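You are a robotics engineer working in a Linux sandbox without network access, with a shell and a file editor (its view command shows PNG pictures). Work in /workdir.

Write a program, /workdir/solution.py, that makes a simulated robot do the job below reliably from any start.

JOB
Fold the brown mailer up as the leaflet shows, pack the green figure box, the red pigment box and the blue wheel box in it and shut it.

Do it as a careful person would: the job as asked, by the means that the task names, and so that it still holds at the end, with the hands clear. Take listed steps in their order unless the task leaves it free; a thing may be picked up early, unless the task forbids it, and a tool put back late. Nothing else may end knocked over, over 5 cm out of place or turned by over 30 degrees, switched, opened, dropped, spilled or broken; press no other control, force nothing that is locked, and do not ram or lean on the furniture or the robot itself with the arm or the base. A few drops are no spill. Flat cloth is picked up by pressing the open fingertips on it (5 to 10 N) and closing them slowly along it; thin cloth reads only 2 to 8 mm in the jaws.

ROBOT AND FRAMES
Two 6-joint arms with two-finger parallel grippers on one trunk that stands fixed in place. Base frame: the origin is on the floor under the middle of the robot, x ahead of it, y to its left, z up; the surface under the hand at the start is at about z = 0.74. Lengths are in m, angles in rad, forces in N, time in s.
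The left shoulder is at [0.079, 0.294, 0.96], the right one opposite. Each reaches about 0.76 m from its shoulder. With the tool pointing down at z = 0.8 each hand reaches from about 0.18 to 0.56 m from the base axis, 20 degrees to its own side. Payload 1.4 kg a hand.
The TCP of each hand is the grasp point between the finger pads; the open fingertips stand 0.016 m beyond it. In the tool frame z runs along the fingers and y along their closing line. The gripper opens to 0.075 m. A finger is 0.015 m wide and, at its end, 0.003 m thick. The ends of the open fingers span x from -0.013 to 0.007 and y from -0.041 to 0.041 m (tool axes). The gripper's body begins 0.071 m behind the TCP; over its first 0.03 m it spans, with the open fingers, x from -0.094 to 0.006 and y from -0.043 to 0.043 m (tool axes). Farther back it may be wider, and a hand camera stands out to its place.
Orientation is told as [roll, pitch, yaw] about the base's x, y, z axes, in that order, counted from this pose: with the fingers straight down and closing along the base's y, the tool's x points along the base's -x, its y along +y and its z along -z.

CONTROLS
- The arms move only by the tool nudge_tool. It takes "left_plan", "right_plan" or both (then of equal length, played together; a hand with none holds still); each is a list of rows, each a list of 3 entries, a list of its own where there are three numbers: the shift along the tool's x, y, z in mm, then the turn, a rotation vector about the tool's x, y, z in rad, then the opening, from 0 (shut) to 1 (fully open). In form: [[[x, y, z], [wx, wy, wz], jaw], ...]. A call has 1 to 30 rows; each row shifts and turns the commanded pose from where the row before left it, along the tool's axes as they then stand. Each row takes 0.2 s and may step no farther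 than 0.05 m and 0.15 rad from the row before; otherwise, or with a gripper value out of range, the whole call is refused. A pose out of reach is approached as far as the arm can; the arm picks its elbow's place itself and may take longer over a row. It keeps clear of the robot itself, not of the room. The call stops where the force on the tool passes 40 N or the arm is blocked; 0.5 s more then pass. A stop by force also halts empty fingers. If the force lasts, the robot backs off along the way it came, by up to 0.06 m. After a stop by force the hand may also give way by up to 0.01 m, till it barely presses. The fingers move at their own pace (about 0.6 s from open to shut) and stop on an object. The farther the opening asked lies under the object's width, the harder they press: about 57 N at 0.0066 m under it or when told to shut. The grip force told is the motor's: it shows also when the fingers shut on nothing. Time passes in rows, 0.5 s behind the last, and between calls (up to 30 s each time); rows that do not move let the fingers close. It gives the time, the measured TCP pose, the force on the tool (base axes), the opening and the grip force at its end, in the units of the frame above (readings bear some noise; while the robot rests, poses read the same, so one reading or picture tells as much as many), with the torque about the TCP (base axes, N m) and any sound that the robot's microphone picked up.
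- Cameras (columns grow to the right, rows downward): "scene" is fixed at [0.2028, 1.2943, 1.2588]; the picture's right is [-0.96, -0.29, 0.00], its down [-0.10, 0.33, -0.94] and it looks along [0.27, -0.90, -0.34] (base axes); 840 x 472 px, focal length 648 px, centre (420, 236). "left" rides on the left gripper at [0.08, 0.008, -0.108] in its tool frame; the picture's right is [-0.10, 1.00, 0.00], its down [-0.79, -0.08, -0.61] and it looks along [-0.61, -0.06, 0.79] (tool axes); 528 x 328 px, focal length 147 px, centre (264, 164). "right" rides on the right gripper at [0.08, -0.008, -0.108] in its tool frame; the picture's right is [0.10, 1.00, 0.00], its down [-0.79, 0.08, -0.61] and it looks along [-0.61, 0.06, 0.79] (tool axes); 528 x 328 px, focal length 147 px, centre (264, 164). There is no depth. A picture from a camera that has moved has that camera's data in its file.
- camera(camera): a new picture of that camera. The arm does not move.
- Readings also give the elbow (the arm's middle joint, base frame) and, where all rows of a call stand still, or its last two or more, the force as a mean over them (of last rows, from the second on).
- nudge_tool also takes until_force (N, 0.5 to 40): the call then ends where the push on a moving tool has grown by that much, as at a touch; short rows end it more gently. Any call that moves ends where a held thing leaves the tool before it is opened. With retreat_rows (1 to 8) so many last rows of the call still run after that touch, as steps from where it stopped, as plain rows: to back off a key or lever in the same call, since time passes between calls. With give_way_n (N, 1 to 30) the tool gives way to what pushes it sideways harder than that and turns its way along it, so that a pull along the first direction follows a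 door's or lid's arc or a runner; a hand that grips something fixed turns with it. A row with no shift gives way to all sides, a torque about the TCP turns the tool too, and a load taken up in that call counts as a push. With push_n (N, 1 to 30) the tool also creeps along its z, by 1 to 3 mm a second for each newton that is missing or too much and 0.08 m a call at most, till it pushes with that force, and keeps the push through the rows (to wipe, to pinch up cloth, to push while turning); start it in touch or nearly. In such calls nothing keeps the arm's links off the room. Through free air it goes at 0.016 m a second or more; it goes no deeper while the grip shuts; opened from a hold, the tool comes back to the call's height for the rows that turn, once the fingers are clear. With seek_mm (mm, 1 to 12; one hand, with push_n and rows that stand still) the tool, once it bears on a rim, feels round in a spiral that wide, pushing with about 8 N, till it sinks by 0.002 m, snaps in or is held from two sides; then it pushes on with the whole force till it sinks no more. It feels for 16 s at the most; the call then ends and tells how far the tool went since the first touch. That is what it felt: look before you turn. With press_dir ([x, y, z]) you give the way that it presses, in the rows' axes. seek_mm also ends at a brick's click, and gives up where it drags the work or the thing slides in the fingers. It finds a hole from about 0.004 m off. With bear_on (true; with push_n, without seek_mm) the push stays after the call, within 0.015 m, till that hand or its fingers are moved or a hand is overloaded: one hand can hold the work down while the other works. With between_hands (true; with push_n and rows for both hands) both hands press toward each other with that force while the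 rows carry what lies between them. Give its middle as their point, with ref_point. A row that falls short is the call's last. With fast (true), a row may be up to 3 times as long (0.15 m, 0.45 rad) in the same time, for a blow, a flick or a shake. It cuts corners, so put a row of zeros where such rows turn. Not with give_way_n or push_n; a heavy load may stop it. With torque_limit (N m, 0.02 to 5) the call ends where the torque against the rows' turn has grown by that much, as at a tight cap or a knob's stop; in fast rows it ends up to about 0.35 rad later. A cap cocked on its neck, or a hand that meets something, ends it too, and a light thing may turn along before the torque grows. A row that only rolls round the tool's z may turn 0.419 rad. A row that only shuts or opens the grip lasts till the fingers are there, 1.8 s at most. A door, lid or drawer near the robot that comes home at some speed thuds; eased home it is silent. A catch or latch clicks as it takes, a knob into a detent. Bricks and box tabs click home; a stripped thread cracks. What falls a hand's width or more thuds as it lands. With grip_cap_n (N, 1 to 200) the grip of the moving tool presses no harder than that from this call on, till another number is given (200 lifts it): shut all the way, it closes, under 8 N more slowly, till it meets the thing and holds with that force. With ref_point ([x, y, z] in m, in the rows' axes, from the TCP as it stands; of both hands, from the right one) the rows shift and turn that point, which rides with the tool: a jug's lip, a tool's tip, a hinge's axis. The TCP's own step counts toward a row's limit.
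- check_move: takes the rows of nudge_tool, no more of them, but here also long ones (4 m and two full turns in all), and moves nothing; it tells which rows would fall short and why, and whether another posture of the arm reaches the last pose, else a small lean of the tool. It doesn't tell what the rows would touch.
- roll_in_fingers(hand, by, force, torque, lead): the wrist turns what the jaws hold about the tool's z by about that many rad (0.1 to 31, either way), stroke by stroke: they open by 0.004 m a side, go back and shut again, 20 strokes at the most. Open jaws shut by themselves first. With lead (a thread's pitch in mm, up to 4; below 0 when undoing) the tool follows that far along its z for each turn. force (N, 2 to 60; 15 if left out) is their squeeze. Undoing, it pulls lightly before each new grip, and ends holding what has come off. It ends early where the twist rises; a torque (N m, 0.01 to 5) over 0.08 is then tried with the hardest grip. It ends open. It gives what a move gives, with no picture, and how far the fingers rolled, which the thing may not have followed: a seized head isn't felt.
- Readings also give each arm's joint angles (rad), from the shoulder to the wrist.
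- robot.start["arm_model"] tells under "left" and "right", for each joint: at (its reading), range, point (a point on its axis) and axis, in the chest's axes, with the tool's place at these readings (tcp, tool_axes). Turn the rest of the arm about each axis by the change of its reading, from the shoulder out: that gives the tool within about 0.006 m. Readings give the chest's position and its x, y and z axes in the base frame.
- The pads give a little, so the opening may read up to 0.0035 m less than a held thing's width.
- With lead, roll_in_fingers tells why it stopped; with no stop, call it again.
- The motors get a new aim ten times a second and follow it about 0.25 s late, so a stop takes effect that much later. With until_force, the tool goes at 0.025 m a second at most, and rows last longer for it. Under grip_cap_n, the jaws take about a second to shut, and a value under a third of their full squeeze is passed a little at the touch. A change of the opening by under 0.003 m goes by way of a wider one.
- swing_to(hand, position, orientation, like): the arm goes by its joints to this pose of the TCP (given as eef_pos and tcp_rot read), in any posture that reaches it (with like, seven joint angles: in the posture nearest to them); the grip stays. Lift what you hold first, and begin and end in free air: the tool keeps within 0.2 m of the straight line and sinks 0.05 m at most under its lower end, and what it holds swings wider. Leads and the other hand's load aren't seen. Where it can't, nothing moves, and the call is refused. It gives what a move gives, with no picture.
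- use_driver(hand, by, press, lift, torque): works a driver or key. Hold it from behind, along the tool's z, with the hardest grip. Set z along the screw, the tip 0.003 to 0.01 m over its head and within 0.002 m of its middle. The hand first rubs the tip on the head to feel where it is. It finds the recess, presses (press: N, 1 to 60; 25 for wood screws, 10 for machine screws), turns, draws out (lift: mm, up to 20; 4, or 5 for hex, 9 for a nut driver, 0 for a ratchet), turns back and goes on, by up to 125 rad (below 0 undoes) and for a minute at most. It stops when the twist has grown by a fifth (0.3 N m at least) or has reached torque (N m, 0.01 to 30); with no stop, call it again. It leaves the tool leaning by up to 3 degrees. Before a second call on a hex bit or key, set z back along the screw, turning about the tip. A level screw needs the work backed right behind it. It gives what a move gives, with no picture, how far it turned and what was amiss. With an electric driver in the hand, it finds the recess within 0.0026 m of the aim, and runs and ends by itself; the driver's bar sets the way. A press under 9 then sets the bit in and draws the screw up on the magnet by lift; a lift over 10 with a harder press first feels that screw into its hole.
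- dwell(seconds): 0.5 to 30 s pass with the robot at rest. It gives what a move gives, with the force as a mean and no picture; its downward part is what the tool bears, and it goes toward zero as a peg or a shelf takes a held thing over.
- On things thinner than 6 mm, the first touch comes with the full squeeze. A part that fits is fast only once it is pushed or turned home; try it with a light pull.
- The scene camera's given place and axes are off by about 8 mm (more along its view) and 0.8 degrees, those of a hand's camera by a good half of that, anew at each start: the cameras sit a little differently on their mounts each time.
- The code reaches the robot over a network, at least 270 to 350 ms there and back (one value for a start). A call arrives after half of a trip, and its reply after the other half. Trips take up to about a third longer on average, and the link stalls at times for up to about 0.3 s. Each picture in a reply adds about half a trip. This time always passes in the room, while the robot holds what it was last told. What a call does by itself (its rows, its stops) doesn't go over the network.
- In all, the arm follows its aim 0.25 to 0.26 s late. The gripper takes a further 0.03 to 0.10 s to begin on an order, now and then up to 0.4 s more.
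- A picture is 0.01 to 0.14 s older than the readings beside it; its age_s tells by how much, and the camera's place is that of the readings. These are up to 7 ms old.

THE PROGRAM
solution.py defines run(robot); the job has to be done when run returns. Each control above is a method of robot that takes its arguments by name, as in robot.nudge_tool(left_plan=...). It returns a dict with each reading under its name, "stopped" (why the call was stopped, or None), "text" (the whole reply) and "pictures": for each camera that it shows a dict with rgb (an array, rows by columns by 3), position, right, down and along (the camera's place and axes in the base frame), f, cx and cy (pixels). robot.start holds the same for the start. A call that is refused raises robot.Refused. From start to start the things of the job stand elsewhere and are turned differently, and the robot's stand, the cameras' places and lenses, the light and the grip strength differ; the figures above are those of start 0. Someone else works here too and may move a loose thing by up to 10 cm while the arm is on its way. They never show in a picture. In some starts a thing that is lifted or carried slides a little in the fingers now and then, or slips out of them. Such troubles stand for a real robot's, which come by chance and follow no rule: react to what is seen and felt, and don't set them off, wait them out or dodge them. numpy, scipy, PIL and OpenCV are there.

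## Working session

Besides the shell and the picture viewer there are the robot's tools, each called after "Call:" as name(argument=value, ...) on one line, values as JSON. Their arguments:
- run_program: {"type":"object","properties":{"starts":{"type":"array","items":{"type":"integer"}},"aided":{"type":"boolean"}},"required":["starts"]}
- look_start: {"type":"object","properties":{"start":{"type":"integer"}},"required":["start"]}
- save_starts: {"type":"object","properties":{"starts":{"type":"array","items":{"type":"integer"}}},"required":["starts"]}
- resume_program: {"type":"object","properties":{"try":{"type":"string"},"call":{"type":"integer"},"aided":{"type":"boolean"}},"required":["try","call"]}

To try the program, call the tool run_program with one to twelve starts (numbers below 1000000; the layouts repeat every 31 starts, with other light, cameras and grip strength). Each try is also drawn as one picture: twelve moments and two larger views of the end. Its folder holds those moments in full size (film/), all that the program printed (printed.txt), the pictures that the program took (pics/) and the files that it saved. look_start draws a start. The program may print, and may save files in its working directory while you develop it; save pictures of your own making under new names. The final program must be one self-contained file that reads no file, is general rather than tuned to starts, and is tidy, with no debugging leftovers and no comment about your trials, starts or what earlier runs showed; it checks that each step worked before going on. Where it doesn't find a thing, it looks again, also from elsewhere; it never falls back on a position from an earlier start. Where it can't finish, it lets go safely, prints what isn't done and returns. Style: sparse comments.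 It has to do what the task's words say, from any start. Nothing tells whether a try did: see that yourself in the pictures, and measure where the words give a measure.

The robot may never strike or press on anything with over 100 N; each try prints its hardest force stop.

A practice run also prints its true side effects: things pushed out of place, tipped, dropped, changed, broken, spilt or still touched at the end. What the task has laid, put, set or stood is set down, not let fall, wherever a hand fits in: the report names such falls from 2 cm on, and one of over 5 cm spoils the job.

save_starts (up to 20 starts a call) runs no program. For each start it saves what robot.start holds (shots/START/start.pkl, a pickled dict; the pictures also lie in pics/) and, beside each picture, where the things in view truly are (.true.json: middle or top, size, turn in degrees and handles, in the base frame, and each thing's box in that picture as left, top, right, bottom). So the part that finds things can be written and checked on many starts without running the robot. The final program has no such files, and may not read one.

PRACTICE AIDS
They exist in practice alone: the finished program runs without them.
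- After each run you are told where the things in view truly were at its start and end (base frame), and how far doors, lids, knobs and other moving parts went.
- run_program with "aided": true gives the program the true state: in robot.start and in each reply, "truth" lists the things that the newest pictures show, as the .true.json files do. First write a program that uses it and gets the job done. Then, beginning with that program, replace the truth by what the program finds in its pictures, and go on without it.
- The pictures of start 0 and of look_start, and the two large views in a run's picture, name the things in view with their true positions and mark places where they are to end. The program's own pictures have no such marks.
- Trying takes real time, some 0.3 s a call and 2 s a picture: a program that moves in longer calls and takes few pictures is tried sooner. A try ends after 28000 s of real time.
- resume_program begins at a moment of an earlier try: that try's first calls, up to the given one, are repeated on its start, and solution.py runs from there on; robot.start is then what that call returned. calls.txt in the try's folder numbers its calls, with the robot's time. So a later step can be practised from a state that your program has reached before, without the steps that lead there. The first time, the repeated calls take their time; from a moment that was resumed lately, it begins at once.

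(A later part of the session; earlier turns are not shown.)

View /workdir/v/a.png

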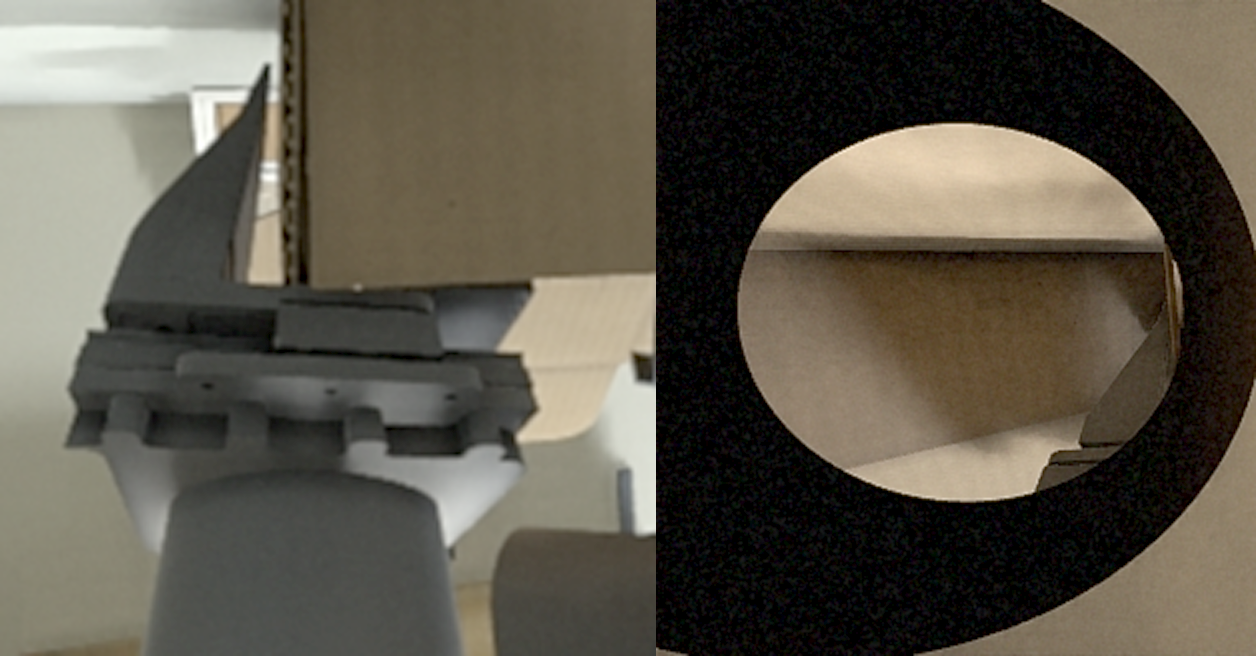

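```bash
cd /workdir && cat parts && wc -l src/*.py && cat src/fold.py
```

```text
kin card body see rig track prep fold pack shut steps
   92 src/body.py
   92 src/card.py
   24 src/clear.py
  113 src/dev.py
  107 src/dev0.py
   56 src/dev1.py
   12 src/dev2.py
  359 src/fold.py
   81 src/kin.py
   43 src/pack.py
  218 src/prep.py
  147 src/rig.py
  242 src/see.py
  135 src/shut.py
   65 src/steps.py
  120 src/track.py
 1906 total


HANDOVER, STATION, LEFT_STATION = vec(0.43, 0.095, -128), vec(0.442, 0.07, -94), vec(0.44, 0.01, -90)
LOCKED_SIDE = {hand: {"front wall": 84, "back wall": 88.5, f"{hand} front ear": 90, f"{hand} back ear": 90, f"{hand} outer wall": 90,
                      f"{hand} wall top": 82, f"{hand} inner wall": 97.5} for hand in HANDS}


def attitude(mailer, hand, out=0, forward=0, roll=0):
    """Fingers down, the hand leaning out to its own side and pointing forward to the lid by so many degrees."""
    return mailer.axes @ rot("y", -SIDE[hand] * out) @ rot("x", forward) @ rot("z", 90 - SIDE[hand] * roll) @ DOWN


def finger(mailer, hand, w, v, z, out=0, forward=0, roll=0, jaw=0.0, force=NONE):
    """A pose in the mailer's axes (mm, degrees); w and out count toward the hand's own side."""
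    s, R = SIDE[hand], attitude(mailer, hand, out, forward, roll)
    return within_reach(hand, Pose(mailer.point(-s * w, v, z), R, jaw, mailer.axes @ (vec(*force) * (-s, 1, 1))))


def pinch(mailer, hand, panel, w, v, heading, flip, jaw=0.0, above=0.0):
    """Fingers on both faces of a panel; heading 0 points inward, 90 toward the lid's end of the flat blank."""
    s, (c, n) = SIDE[hand], cos_sin(heading)
    z, x = vec(s * c, n, 0), flip * vec(-s * n, c, 0)
    return Pose(mailer.on(panel, -s * w, v, above), mailer.frame(panel)[1] @ np.column_stack([x, np.cross(z, x), z]), jaw)


def hold_down(cell, hand, pose, push=14):
    cell.travel(hand, pose.raised(22), cell.mailer)
    cell.move({hand: [pose, pose.but(force=vec(0, 0, -push / 2))]}, step=6)
    missing = np.clip(push - cell.arms[hand].felt[2], 0, push)
    cell.move({hand: pose.but(force=vec(0, 0, -push / 2 - 0.8 * missing))})


def lift_off(cell, hand, mm=30):
    pose = cell.arms[hand].aim
    cell.move({hand: [pose.raised(0), pose.raised(mm)]}, step=10)


def raise_wing(cell):
    """Presses a fingertip against the edge of the right lid wing and lifts it by friction, to get a handle."""
    hold_down(cell, "left", finger(cell.mailer, "left", 66, 175, 5, 28, 25), 12)

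    def on_arc(radius, angle, lean, inward=0.0, upward=0.0):
        c, s = cos_sin(angle)
        return finger(cell.mailer, "right", 92.5 + radius * c, 207, radius * s, -lean, 12,
                      force=(-inward * c - upward * s, 0, upward * c - inward * s))

    def engage(radius, lean, push):
        return [on_arc(radius, 0, lean), on_arc(radius, 0, lean, 0, -3), on_arc(66, 0, lean, 1.5, -3), on_arc(66, 0, lean, push, -3)]

    cell.travel("right", on_arc(76, 0, 6).raised(30), cell.mailer)
    cell.observe(["right"])
    if cell.mailer.angles["right lid wing"] < 10:
        cell.move({"right": engage(76, 6, 6.5)}, step=4)
        cell.move({"right": [on_arc(66, angle, 6 + 0.6 * angle, 5.5, 1.8) for angle in range(0, 51, 10)]
                   + [on_arc(85, 45, 25), on_arc(90, 15, 0)]}, step=14)
    cell.move({"right": engage(80, -8, 5)}, step=5)
    cell.move({"right": [on_arc(60, angle, -8 + 0.3 * angle, 3 - angle / 25, 1.8) for angle in range(0, 76, 15)]
               + [on_arc(65, 30, 0), on_arc(95, 25, 0)]}, step=12)
    lift_off(cell, "left")
    cell.mailer = cell.mailer.folded({"right lid wing": 35})
    if cell.observe(["right", "scene"], {"right lid wing": (0, 70)}).angles["right lid wing"] < 22:
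        raise Trouble("the lid wing did not come up")


def wing_grip(mailer, wall, lid, wing, push=0.0, twist=0.0, heading=-35, jaw=0.0):
    """The right hand on the right lid wing with back wall, lid and wing at these angles, pushing the wall forward."""
    state = mailer.folded({"back wall": wall, "lid": lid, "right lid wing": wing})
    pose = pinch(state, "right", "right lid wing", 124, 198, heading, -1, jaw)
    return pose.but(force=state.frame("back wall")[1][:, 2] * push, moment=mailer.axes[:, 0] * twist)


def hold_wing(cell):
    mailer, panel = cell.mailer, "right lid wing"
    wall, lid, wing = (mailer.angles[name] for name in ("back wall", "lid", panel))
    if wall > 15:
        return close_on(cell, "right", panel, wing_grip(mailer, wall, lid, wing))
    near = wing_grip(mailer, 0, 0, wing, heading=0, jaw=0.45)
    cell.travel("right", near.backed(55), mailer)
    cell.holds["right"] = panel
    cell.move({"right": [near.backed(12), wing_grip(mailer, 0, 0, 50, heading=-20, jaw=0.25), wing_grip(mailer, 3, 0, 56, jaw=0.15)]
               + [wing_grip(mailer, 3, 0, 56)] * 3}, step=8)
    check_hold(cell, "right")


def fold_back_wall(cell):
    """Takes the lid by its wing and bends the back wall far past upright, so that it springs back to upright."""
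    if cell.mailer.angles["back wall"] < 15 and cell.mailer.angles["right lid wing"] < 22:
        raise_wing(cell)
    mailer = cell.mailer
    hold_down(cell, "left", finger(mailer, "left", -45, -38, 5, 20, 28, 70), 13)
    hold_wing(cell)
    stages = ((20, 0, 45, 2, 0), (50, 0, 25, 2, -0.1), (90, 0, 0, 2.5, -0.12), (105, -15, -12, 7, -0.65), (120, -30, -15, 7, -0.6),
              (135, -45, -15, 7, -0.55), (150, -60, -15, 7, -0.45), (157, -69, -15, 7, -0.35))
    cell.move({"right": [wing_grip(mailer, *stage) for stage in stages if stage[0] > mailer.angles["back wall"]]}, step=12)
    cell.mailer = mailer.folded({"back wall": 86, "lid": -40, "right lid wing": 12})
    cell.move({"right": [wing_grip(mailer, *stage) for stage in ((140, -62, -10, 5, -0.3), (110, -50, 0, 3, -0.2), (86, -40, 12))]}, step=12)
    check_hold(cell, "right")
    lift_off(cell, "left", 60)


def front_grip(mailer, jaw=0.0):
    return pinch(mailer, "left", "front wall", 55, -104, 56, -1, jaw)


def way_out(hand, pose, depth):
    """The pose drawn back along the fingers, slanted as far as the reach demands."""
    ways = [pose.but(R=pose.R @ rot("y", slant)).backed(depth) for slant in (0, 10, -10, 20, -20, 32, -32, 45, -45)]
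    return max(ways, key=lambda way: min(way.margin(hand), 0.06))


def close_on(cell, hand, panel, pose, depth=50):
    """Slides the open jaws over a panel and shuts them."""
    cell.travel(hand, way_out(hand, pose.but(jaw=0.6), depth), cell.mailer)
    cell.holds[hand] = panel
    cell.move({hand: [pose.but(jaw=0.5)] + [pose] * 4}, step=10)
    check_hold(cell, hand)


def check_hold(cell, hand):
    thickness = 9 if cell.holds[hand] in cell.locked else 3
    if abs(cell.arms[hand].gap * 1000 - thickness) > 2.2:
        raise Trouble(f"the {hand} hand has no hold of the {cell.holds[hand]}")


def release(cell, hand, depth=55, jaw=0.45):
    unloaded = cell.arms[hand].aim.raised(0)
    pose = unloaded.but(jaw=jaw)
    cell.move({hand: [unloaded, pose, pose, way_out(hand, pose, depth)]}, step=12)
    cell.holds.pop(hand, None)


def carry_to(cell, hand, panel, states, push=0.0, at=NONE):
    """Takes the mailer through these states with the hand that holds this panel, and returns the hand's poses."""
    (p, R), pose = cell.mailer.frame(panel), cell.arms[hand].aim
    frames = [state.frame(panel) for state in states]
    poses = [Pose(q + S @ R.T @ (pose.tip - p), S @ R.T @ pose.R).pressing(push, at) for q, S in frames]
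    cell.move({hand: poses}, step=14)
    cell.mailer = states[-1]
    return poses


def fold_front_wall(cell):
    """The right hand, still on the wing, tips the blank back so that the left can take the front wall and bend it up."""
    def tipped(place, tilt, front):
        return Mailer.at(*place, cell.mailer.angles).folded({"front wall": front}).tilted("x", -tilt, (0, 61.5, 0))

    if cell.mailer.angles["front wall"] > 40:
        return
    rest(cell, ["left"])
    if not cell.holds:
        hold_wing(cell)
    options = [tipped(HANDOVER, tilt, 0).folded({"back wall": 36 + tilt, "lid": -32, "left back ear": -8, "right back ear": -8}) for tilt in (25, 17, 9)]
    carry_to(cell, "right", "right lid wing", options[:1])
    cell.travel("left", front_grip(cell.mailer, 0.5).backed(30).raised(115), cell.mailer)
    cell.observe(["left", "scene"], mm=10, degrees=5, tilt=5, options=options)
    close_on(cell, "left", "front wall", front_grip(cell.mailer))
    release(cell, "right")
    rest(cell, ["right"])
    carry_to(cell, "left", "front wall", [tipped(HANDOVER, 24, 10), tipped(STATION, 22, 22), tipped(STATION, 0, 58)])
    carry_to(cell, "left", "front wall", [tipped(STATION, 0, wall) for wall in (60, 85, 115, 85, 62)], push=5)
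    cell.mailer = cell.mailer.folded({"back wall": 60, "lid": -30, "front wall": 55})
    check_hold(cell, "left")
    release(cell, "left")
    if look_from_side(cell, "left", {"front wall": (0, 80)}).angles["front wall"] < 40:
        raise Trouble("the front wall did not stay up")


def hold_front(cell, hand):
    """Takes the front wall, slides the mailer to the station and stands the wall upright."""
    panel = "front wall"
    mailer = look_from_side(cell, hand, {panel: (30, 80)})
    close_on(cell, hand, panel, pinch(mailer, hand, panel, 65, -104, 62, 1))
    if np.abs((STATION - mailer.place) / (0.008, 0.012, 2.5)).max() > 1:
        carry_to(cell, hand, panel, [Mailer.at(*STATION, mailer.angles)], push=1)
    carry_to(cell, hand, panel, [cell.mailer.folded({panel: 87})], push=6)


def ear_stroke(mailer, hand, wall, end):
    """The fingertip's way round the end of an ear and on until the ear is bent so far."""
    ear, standing = f"{hand} {wall} ear", mailer.angles[wall + " wall"]
    stages = {"back": ((-10, 0, 94, 58, 0), (45, 8, 98, 48, 28), (90, 9, 108, 42, 32), (135, 5, 110, 10, 35), (167, -2, 108, 12, 40)),
              "front": ((-10, 0, -101, 38, 25), (90, 0, -101, 30, 28), (167, 0, -101, 22, 20))}[wall]

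    def behind(angle, w=144, gap=5):
        nod, v, out, forward = (np.interp(angle, np.transpose(stages)[0], column) for column in np.transpose(stages)[1:])
        state = mailer.folded({ear: angle, wall + " wall": min(standing + nod, 88)})
        push = state.frame(ear)[1][:, 2] * max(angle, 0) / 80 * (gap == 5)
        return within_reach(hand, Pose(state.on(ear, -SIDE[hand] * w, v, -gap), attitude(mailer, hand, out, forward), force=push))

    start = mailer.angles[ear]
    return [behind(start, 180, 20), behind(start, 148, 16)] + [behind(angle) for angle in np.linspace(start, end, 11)]


def fold_ear(cell, hand, wall, end=167, enough=85):
    ear = f"{hand} {wall} ear"
    mailer = look_from_side(cell, hand, {ear: (-50, 120)})
    for shortfall in (0, 3, 6):
        stroke = ear_stroke(mailer, hand, wall, end)
        cell.travel(hand, stroke[0].raised(25), mailer)
        cell.move({hand: stroke + [stroke[-1].raised(0), stroke[-2].backed(55)]}, step=10)
        check_hold(cell, OTHER[hand])
        cell.mailer = mailer.folded({ear: 0.6 * end - 10})
        mailer = look_from_side(cell, hand, {ear: (-20, 110)})
        if mailer.angles[ear] > enough - shortfall:
            return
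    raise Trouble(f"the {ear} does not stay folded")


def side_stroke(mailer, hand):
    """The open hand's way: the inner finger lifts the side wall and rolls it in, the outer one backs it."""
    s, panels = SIDE[hand], [f"{hand} {panel}" for panel in ("outer wall", "wall top", "inner wall")]

    def pose(outer, top, bend, reach, out, forward, gap, push):
        state = mailer.folded(dict(zip(panels, (outer, top, bend))))
        tip, force = state.on(panels[2], -s * (183 + reach), 10, -2), state.frame(panels[2])[1][:, 2] * push
        return within_reach(hand, Pose(tip, attitude(mailer, hand, out, forward), gap / 75, force)).by_finger(s * mailer.axes[:, 0])

    poses = [pose(*stage) for stage in (
        (5, 0, 0, 52, 49, 0, 3, 0), (35, 0, 0, 52, 49, 5, 40, 1), (60, 3, 3, 47, 50, 15, 70, 1), (88, 6, 6, 42, 50, 28, 75, 1.5),
        (90, 25, 10, 43, 45, 36, 75, 3), (90, 48, 15, 46, 35, 42, 75, 3.5), (90, 68, 22, 50, 24, 46, 75, 3.5),
        (90, 82, 38, 53, 12, 46, 67, 3), (90, 90, 55, 53, 7, 47, 50, 2), (90, 88, 72, 47, 5, 50, 31, 0), (90, 74, 106, 43, 1, 50, 9.3, 0))]
    angles = [mailer.angles[panel] for panel in panels]
    if angles[1] + angles[2] > 50:
        curled = pose(*angles, 50, 32, 44, 75, 0)
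        return [curled.raised(45), curled, pose(75, *angles[1:], 52, 22, 46, 75, 2)] + poses[-3:]
    return [within_reach(hand, poses[0].but(tip=poses[0].tip + mailer.axes @ (-0.04 * s, 0, 0.018)))] + poses


def roll_side(cell, hand):
    mailer = look_from_side(cell, hand, {f"{hand} outer wall": (10, 60)})
    *stroke, shut = side_stroke(mailer, hand)
    cell.travel(hand, stroke[0], mailer)
    cell.mailer = mailer.folded({f"{hand} {panel}": 48 for panel in ("outer wall", "wall top", "inner wall")})
    cell.move({hand: stroke}, step=7)
    cell.clicks, holding = 0, cell.arms[OTHER[hand]].aim
    for lift in (2, 6, 0, 10, 4, -3, 8, 2):
        try:
            seat_tabs(cell, hand, stroke[-1], shut.raised(lift))
        except Trouble:
            cell.move({OTHER[hand]: holding})
        if cell.clicks:
            cell.mailer = mailer.folded(LOCKED_SIDE[hand])
            cell.locked |= set(LOCKED_SIDE[hand])
            return cell.move({hand: cell.arms[hand].aim.pressing(10, PALM_EDGE)})
    raise Trouble(f"the {hand} wall's tabs did not click home")


def hold_back(cell):
    """Draws the back wall upright by its half-folded left ear."""
    ear = "left back ear"
    hold_front(cell, "right")
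    if cell.mailer.angles[ear] < 40:
        fold_ear(cell, "left", "back", 120, 40)
    mailer = look_from_side(cell, "left", {"back wall": (45, 95), ear: (20, 120)})
    close_on(cell, "left", ear, pinch(mailer, "left", ear, 114, 84, -35, -1), 70)
    carry_to(cell, "left", ear, [mailer.folded({"back wall": wall, ear: angle}) for wall, angle in ((63, 70), (63, 88), (76, 97), (84, 100))])
    carry_to(cell, "left", ear, [mailer.folded({"back wall": 87, ear: 100})], 14, 0.5 * CAMERA_MOUNT)
    release(cell, "right")
    cell.mailer = cell.mailer.folded({"front wall": 77})


def seat_tabs(cell, hand, ajar, shut):
    """Creases the wall's top with the palm, squeezes the tabs over their slots, presses and lets the wall slip home."""
    cell.move({hand: [ajar.raised(5)] * 2}, step=7)
    with suppress(cell.robot.Refused):
        cell.anchor(hand)
    cell.move({hand: [ajar.pressing(17, PALM_EDGE)] * 3}, step=7)
    cell.move({hand: [ajar.raised(3)] * 2}, step=7)
    cell.move({hand: [shut] * 4 + [shut.pressing(20, PALM_EDGE)] * 5}, step=5)
    cell.move({hand: [cell.arms[hand].aim.but(jaw=0.19)] * 3})


def look_from_side(cell, hand, creases):
    cell.travel(hand, finger(cell.mailer, hand, 180, -10, 130, 28, 15), cell.mailer)
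    return cell.observe([hand, "scene"], creases)


def hook_front(cell):
    """Swings the held ear in until the camera's mount rests on the front wall: one hand then keeps both walls up."""
    ear, handle = "left back ear", "right front ear"
    for enough in (85, 84, 82):
        mailer, unhooked = look_from_side(cell, "right", {"front wall": (55, 85)}), cell.arms["left"].aim
        close_on(cell, "right", handle, pinch(mailer, "right", handle, 126, -106, 87, -1))
        mailer = mailer.folded({"front wall": 90})
        carry_to(cell, "right", handle, [mailer], push=6)
        swing = carry_to(cell, "left", ear, [mailer.folded({"back wall": wall, ear: angle}) for wall, angle in ((82, 100), (84, 115), (87, 120))])
        carry_to(cell, "left", ear, [mailer.folded({"back wall": 91, ear: 122})], 14, 0.65 * CAMERA_MOUNT)
        release(cell, "right")
        if look_from_side(cell, "right", {"front wall": (70, 92)}).angles["front wall"] > enough:
            return
        cell.move({"left": swing[::-1] + [unhooked]}, step=14)
        cell.mailer = mailer.folded({"front wall": 72})
    raise Trouble("the front wall does not stay upright")


def unhook_front(cell):
    ear = "left back ear"
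    carry_to(cell, "left", ear, [cell.mailer.folded({"back wall": wall, ear: angle}) for wall, angle in ((88, 120), (85, 112), (84, 97))])
    release(cell, "left", 80)
    cell.mailer = cell.mailer.folded({"back wall": 88, ear: 72})
    rest(cell, ["left"])


def release_front(cell, hand):
    carry_to(cell, hand, "front wall", [cell.mailer.folded({"front wall": 58})], push=2)
    release(cell, hand)


def raise_side(cell, hand):
    """The other hand tips the mailer so that this one gets a finger under the side wall and bends it up."""
    holder, s, wall = OTHER[hand], SIDE[hand], hand + " outer wall"
    for tilt in (15, 20, 24, None):
        mailer = look_from_side(cell, hand, {wall: (0, 60)})
        if mailer.on(hand + " inner wall", -s * 253, 0)[2] > TABLE + 0.042:
            return
        if tilt is None:
            raise Trouble(f"the {wall} did not come up")
        stroke, holding = side_stroke(mailer, hand), cell.arms[holder].aim
        cell.travel(hand, stroke[0], mailer)
        carry_to(cell, holder, "base", [mailer.tilted("y", tilt * s, (103 * s, 0, 0))], 8, 0.15 * CAMERA_MOUNT)
        cell.move({hand: [stroke[1], stroke[1].toward(stroke[2], 0.7)]}, step=10)
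        cell.move({holder: holding}, step=10)
        cell.mailer = mailer.folded({wall: 27})
        cell.move({hand: [stroke[2], stroke[3], stroke[3].toward(stroke[4], 0.5), stroke[3], stroke[2], stroke[1], stroke[0]]}, step=14)
        check_hold(cell, holder)


def hold_side(cell, hand, place):
    """Grips a finished side wall, slides the mailer to this place and holds it down."""
    mailer = look_from_side(cell, hand, {})
    close_on(cell, hand, hand + " outer wall", finger(mailer, hand, 100, 0, 42, 0, 30), 60)
    carry_to(cell, hand, "base", [Mailer.at(*stop, mailer.angles) for stop in np.linspace(mailer.place, place, 3)], push=2)
    cell.move({hand: cell.arms[hand].aim.pressing(10)})


def build_right_side(cell):
    if cell.mailer.angles["right front ear"] < 86:
        hold_front(cell, "left")
        fold_ear(cell, "right", "front")
        release_front(cell, "left")
    hold_back(cell)
    if cell.mailer.angles["right back ear"] < 86:
        fold_ear(cell, "right", "back")
    raise_side(cell, "right")
    hook_front(cell)
    roll_side(cell, "right")
    unhook_front(cell)
    release(cell, "right", 70)


def build_left_side(cell):
    hold_side(cell, "right", LEFT_STATION)
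    for wall in ("front", "back"):
        if cell.mailer.angles[f"left {wall} ear"] < 88:
            fold_ear(cell, "left", wall)
    raise_side(cell, "left")
    roll_side(cell, "left")
    for hand in HANDS:
        release(cell, hand, 70)
```

```bash
cd /workdir && cat src/rig.py && cat src/steps.py && cat x
```

```text
STIFFNESS = vec(80, 80, 80, 13, 13, 13)
PLAY = vec(0.003, 0.012, 0.007, 0.006, 0.006, 0.0045)
FLEX = vec(0, 0.0007, 0.0018, 0.006, 0, 0)
OTHER = {"left": "right", "right": "left"}
REST = {hand: Pose(vec(0.36, 0.04 + 0.26 * SIDE[hand], 0.98), rot("z", -35 * SIDE[hand]) @ DOWN) for hand in HANDS}


class Trouble(Exception):
    """A step did not go as planned."""


def weight_torques(hand, q):
    p, R, joints, axes = forward_kinematics(hand, q)
    masses = [(1.3, (joints[1] + joints[2]) / 2, 2), (1.0, (joints[2] + joints[3]) / 2, 3),
              (0.45, joints[4] + SIDE[hand] * axes[4] * 0.05, 4), (0.4, joints[4], 5),
              (0.6, joints[4] + R[:, 2] * 0.075, 6), (0.08, p + R @ vec(0.06, 0, -0.11), 6)]
    return sum(-9.8 * mass * np.cross(axes, at - joints)[:, 2] * (np.arange(6) < count) for mass, at, count in masses)


class Arm:
    """One arm's aim, its last command and the offsets of its joints."""

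    def __init__(self, hand):
        self.hand, self.offsets, self.play, self.torques = hand, np.zeros(6), np.zeros(6), np.zeros(6)
        self.q = self.gap = self.felt = self.aim = self.command = self.anchored = None

    def read(self, reply):
        R = Rot.from_euler("xyz", reply[self.hand + "_tcp_rot"]).as_matrix() @ DOWN
        self.q = inverse_kinematics(self.hand, vec(*reply[self.hand + "_eef_pos"]), R)[0]
        self.gap, self.felt = reply[self.hand + "_finger_gap"], vec(*reply[self.hand + "_wrist_force"])

    def skew(self, q):
        """True joint angles less the readings."""
        return self.offsets + FLEX * (weight_torques(self.hand, q) - self.torques)

    @property
    def pose(self):
        return Pose.of(self.hand, self.q + self.skew(self.q), min(self.gap / 0.075, 1.0))

    def recalibrate(self, offsets):
        self.aim = Pose.of(self.hand, self.aim.joints(self.hand) + offsets - self.offsets, self.aim.jaw)
        self.offsets = offsets

    def relax(self):
        self.torques, self.play = np.zeros(6), np.zeros(6)
        self.aim = self.pose.but(jaw=self.aim.jaw) if self.aim else self.pose
        self.command, self.anchored = forward_kinematics(self.hand, self.q)[:2], False

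    def row_to(self, pose):
        """The row that takes the soft joints to this pose and lets them exert its load."""
        q = pose.joints(self.hand)
        _, _, joints, axes = forward_kinematics(self.hand, q)
        self.torques = np.cross(axes, pose.tip - joints) @ pose.force + axes @ pose.moment
        self.play = np.clip(self.play + 2 * (q - self.aim.joints(self.hand)), -PLAY, PLAY)
        (p, R), self.aim = self.command, pose
        self.command = forward_kinematics(self.hand, q - self.skew(q) + self.play + self.torques / STIFFNESS)[:2]
        return [((self.command[0] - p) @ R * 1000).tolist(), turn_between(R, self.command[1]).tolist(), float(np.clip(pose.jaw, 0, 1))]


def rows_between(a, b, step):
    load = np.linalg.norm(b.force - a.force) / 60 + np.linalg.norm(b.moment - a.moment) / 13
    return int(max(np.linalg.norm(b.tip - a.tip) * 1000 / step, (np.linalg.norm(turn_between(a.R, b.R)) + 2 * load) / 0.115)) + 1


class Rig:
    """Both arms, moved in true coordinates."""

    def __init__(self, robot):
        self.robot, self.arms, self.clicks = robot, {hand: Arm(hand) for hand in HANDS}, 0
        self.read(robot.start)
        for arm in self.arms.values():
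            arm.relax()

    def read(self, reply):
        self.clicks += str(reply.get("heard")).count("click")
        for arm in self.arms.values():
            arm.read(reply)

    def anchor(self, hand):
        """Gives the present command as an absolute one, since rows are only relative. Needs free air."""
        p, R = self.arms[hand].command
        if not self.arms[hand].anchored:
            self.read(self.robot.swing_to(hand=hand, position=p.tolist(), orientation=Rot.from_matrix(R @ DOWN).as_euler("xyz").tolist()))
        self.arms[hand].anchored = True

    def move(self, goals, step=30, patience=3):
        """Takes each named hand through its poses, in step with the other, by at most step mm a row."""
        goals = {hand: poses if isinstance(poses, list) else [poses] for hand, poses in goals.items()}
        paths = {hand: [self.arms[hand].aim] for hand in goals}
        for i in range(max(map(len, goals.values()))):
            legs = {hand: (paths[hand][-1], poses[min(i, len(poses) - 1)]) for hand, poses in goals.items()}
            count = max(rows_between(a, b, step) for a, b in legs.values())
            for hand, (a, b) in legs.items():
                paths[hand] += [a.toward(b, (k + 1) / count) for k in range(count)]
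        for hand, path in paths.items():
            if min(pose.margin(hand) for pose in path[1:]) < min(0.03, path[0].margin(hand) - 0.01):
                raise Trouble(f"a pose is out of the {hand} arm's reach")
        for i in range(1, max(map(len, paths.values())), 30):
            plans = {hand + "_plan": [self.arms[hand].row_to(pose) for pose in path[i:i + 30]] for hand, path in paths.items()}
            reply = self.robot.nudge_tool(**plans)
            self.read(reply)
            if reply["stopped"] or "out of reach" in reply["text"]:
                aims = {hand: arm.aim for hand, arm in self.arms.items()}
                for arm in self.arms.values():
                    arm.relax()
                # Card that gives way between the jaws stops a call too; the callers check their holds themselves.
                loose = re.search(r"row (\d+).*left the tool", str(reply["stopped"]))
                if reply["stopped"] and not loose or not patience:
                    raise Trouble(reply["stopped"] or "an arm fell short")
                done = i + (int(loose[1]) if loose else 30)
                return self.move({**aims, **{hand: path[done:] or path[-1:] for hand, path in paths.items()}}, step, patience - 1)

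    def travel(self, hand, goal, mailer):
        """Goes to the goal by the roomiest of a few ways round the mailer and the other arm."""
        start, other = self.arms[hand].aim.raised(0), arm_points(OTHER[hand], self.arms[OTHER[hand]].aim)

        def room(pose):
            found = clearances(hand, pose, mailer, other)
            return {**found, "table": found["table"] - 18, "trunk": 4 * (found["trunk"] - 24)}

        def spare(pose):
            """Room beyond what is asked, which is less near an end of the way that is tight itself."""
            if pose.margin(hand) < 0.04:
                return -1000
            return min(gap - min(20, *(gaps[name] - 2 + 200 * (name in PANELS) * np.linalg.norm(pose.tip - tip) for tip, gaps in ends))
                       for name, gap in room(pose).items())

        def by_joints(stops):
            path = []
            for a, b in zip(stops, stops[1:]):
                qa, qb = a.joints(hand), b.joints(hand)
                shares = np.linspace(0, 1, int(max(rows_between(a, b, 24), np.abs(qb - qa).max() / 0.1) * 1.1) + 2)[1:]
                path += [Pose.of(hand, qa + (qb - qa) * k, a.jaw + (b.jaw - a.jaw) * k) for k in shares]
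            return path

        ends, best = [(pose.tip, room(pose)) for pose in (start, goal)], (-np.inf, [goal])
        for stops in ([], [start.backed(40), goal.backed(40)], [start.raised(50), goal.raised(50)],
                      [start.backed(60), goal.raised(60)], [start.raised(60), goal.backed(60)],
                      [start.raised(110), goal.raised(110)], [start.backed(90), goal.backed(90)],
                      [start.backed(70), REST[hand], goal.backed(70)], [start.raised(90), REST[hand], goal.raised(90)]):
            if best[0] < 0 and all(pose.margin(hand) > 0.04 for pose in stops + [goal]):
                path = by_joints([start] + stops + [goal])
                best = max(best, (min(map(spare, path)), path), key=lambda way: way[0])
        self.move({hand: best[1]}, step=42)
        self.anchor(hand)


STEPS = (("find the mailer", survey), ("move the boxes aside", clear_boxes), ("slide the mailer into reach", place_blank),
         ("fold the back wall up", fold_back_wall), ("fold the front wall up", fold_front_wall),
         ("fold and lock the right side", build_right_side), ("fold and lock the left side", build_left_side),
         ("pack the boxes", pack_boxes), ("fold the lid's wings and tuck flap", fold_lid_flaps), ("shut the lid", shut_lid))
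CREASE_SPANS = {"back wall": (0, 95), "front wall": (0, 88), "lid": (-55, 92), "tuck flap": (-15, 100), "outer wall": (0, 90),
                "inner wall": (0, 100), "wall top": (0, 90), "front ear": (-30, 110), "back ear": (-30, 110), "lid wing": (0, 100)}
ATTEMPTS = 4


def put_box_back(cell):
    arm, down = cell.arms["right"], cell.picked_at
    if down is not None and abs(arm.aim.jaw - down.jaw) < 1e-6 and arm.pose.jaw > down.jaw + 0.04:
        cell.travel("right", down.raised(50), cell.mailer)
        cell.move({"right": [down] * 2 + [down.but(jaw=1.0)] * 2}, step=12)


def let_go(cell):
    """Frees both hands, a holding one last, and brings them to rest."""
    with suppress(Trouble, cell.robot.Refused):
        put_box_back(cell)
    for hand in sorted(HANDS, key=lambda hand: hand in cell.holds):
        arm = cell.arms[hand]
        for action in (lambda: release(cell, hand, 60, min(1.0, arm.pose.jaw + 0.4) if arm.gap > 0.001 else 0.0), lambda: rest(cell, [hand])):
            with suppress(Trouble, cell.robot.Refused):
                action()
    cell.holds.clear()


def take_stock(cell):
    """Measures the mailer's place and every crease that can still move."""
    rest(cell)
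    cell.mailer = Mailer.at(*cell.mailer.place, cell.mailer.angles)
    spans = {name: span for name in PANELS for kind, span in CREASE_SPANS.items() if name.endswith(kind) and name not in cell.locked}
    cell.observe(["scene", "left", "right"], {name: span for name, span in spans.items() if name in CREASE_SPANS}, mm=15, degrees=8)
    for hand in HANDS:
        look_at_lid(cell, hand, {name: span for name, span in spans.items() if name.startswith(hand)})
        rest(cell, [hand])


def attempt(cell, step):
    for count in range(ATTEMPTS):
        try:
            if count and step not in (survey, clear_boxes, place_blank):
                take_stock(cell)
            step(cell)
            return True
        except (Trouble, cell.robot.Refused) as trouble:
            report(trouble)
            let_go(cell)
    return False


def report(trouble):
    print("Trouble:", trouble)


def run(robot):
    cell = Cell(robot)
    for number, (_, step) in enumerate(STEPS):
        if not attempt(cell, step):
            print("Not done: " + "; ".join(task for task, _ in STEPS[number:]))
            return
    print("The mailer is folded, packed and shut.")
#!/usr/bin/env python
"""./x 'body of main(c)' [-r RUN:mark] [-s fn,fn] [-d dry args...]"""
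import sys,os,glob,pickle,base64
a=sys.argv[1:];dry=a[a.index('-d')+1:] if '-d' in a else None;a=a[:a.index('-d')] if dry is not None else a;R=None
if '-r' in a:
    run,m=a[a.index('-r')+1].split(':');d=glob.glob(f'runs/{run}*')[0];m,*at=m.split('@');n,st=pickle.load(open(d+'/marks.pkl','rb'))[m]
    if at:
        n=int(at[0]);s=pickle.loads(st);s['aims']=[x[2] for x in pickle.load(open(d+'/calls.pkl','rb')) if x[0]<=n][-1];st=pickle.dumps(s)
    R=(n,base64.b64encode(st));print('resume',d[5:],n)
S=[s[:12] for s in a[a.index('-s')+1].split(',')] if '-s' in a else []
src=''.join(open(f'src/{f}.py').read() for f in open('parts').read().split()+['dev'])
open('solution.py','w').write(src+f'RESUME={R}\nSPLIT={S}\ndef main(c):\n    '+a[0].replace('\n','\n    ')+'\n')
if dry is not None: os.execvp('python',['python','dry.py']+dry)
```

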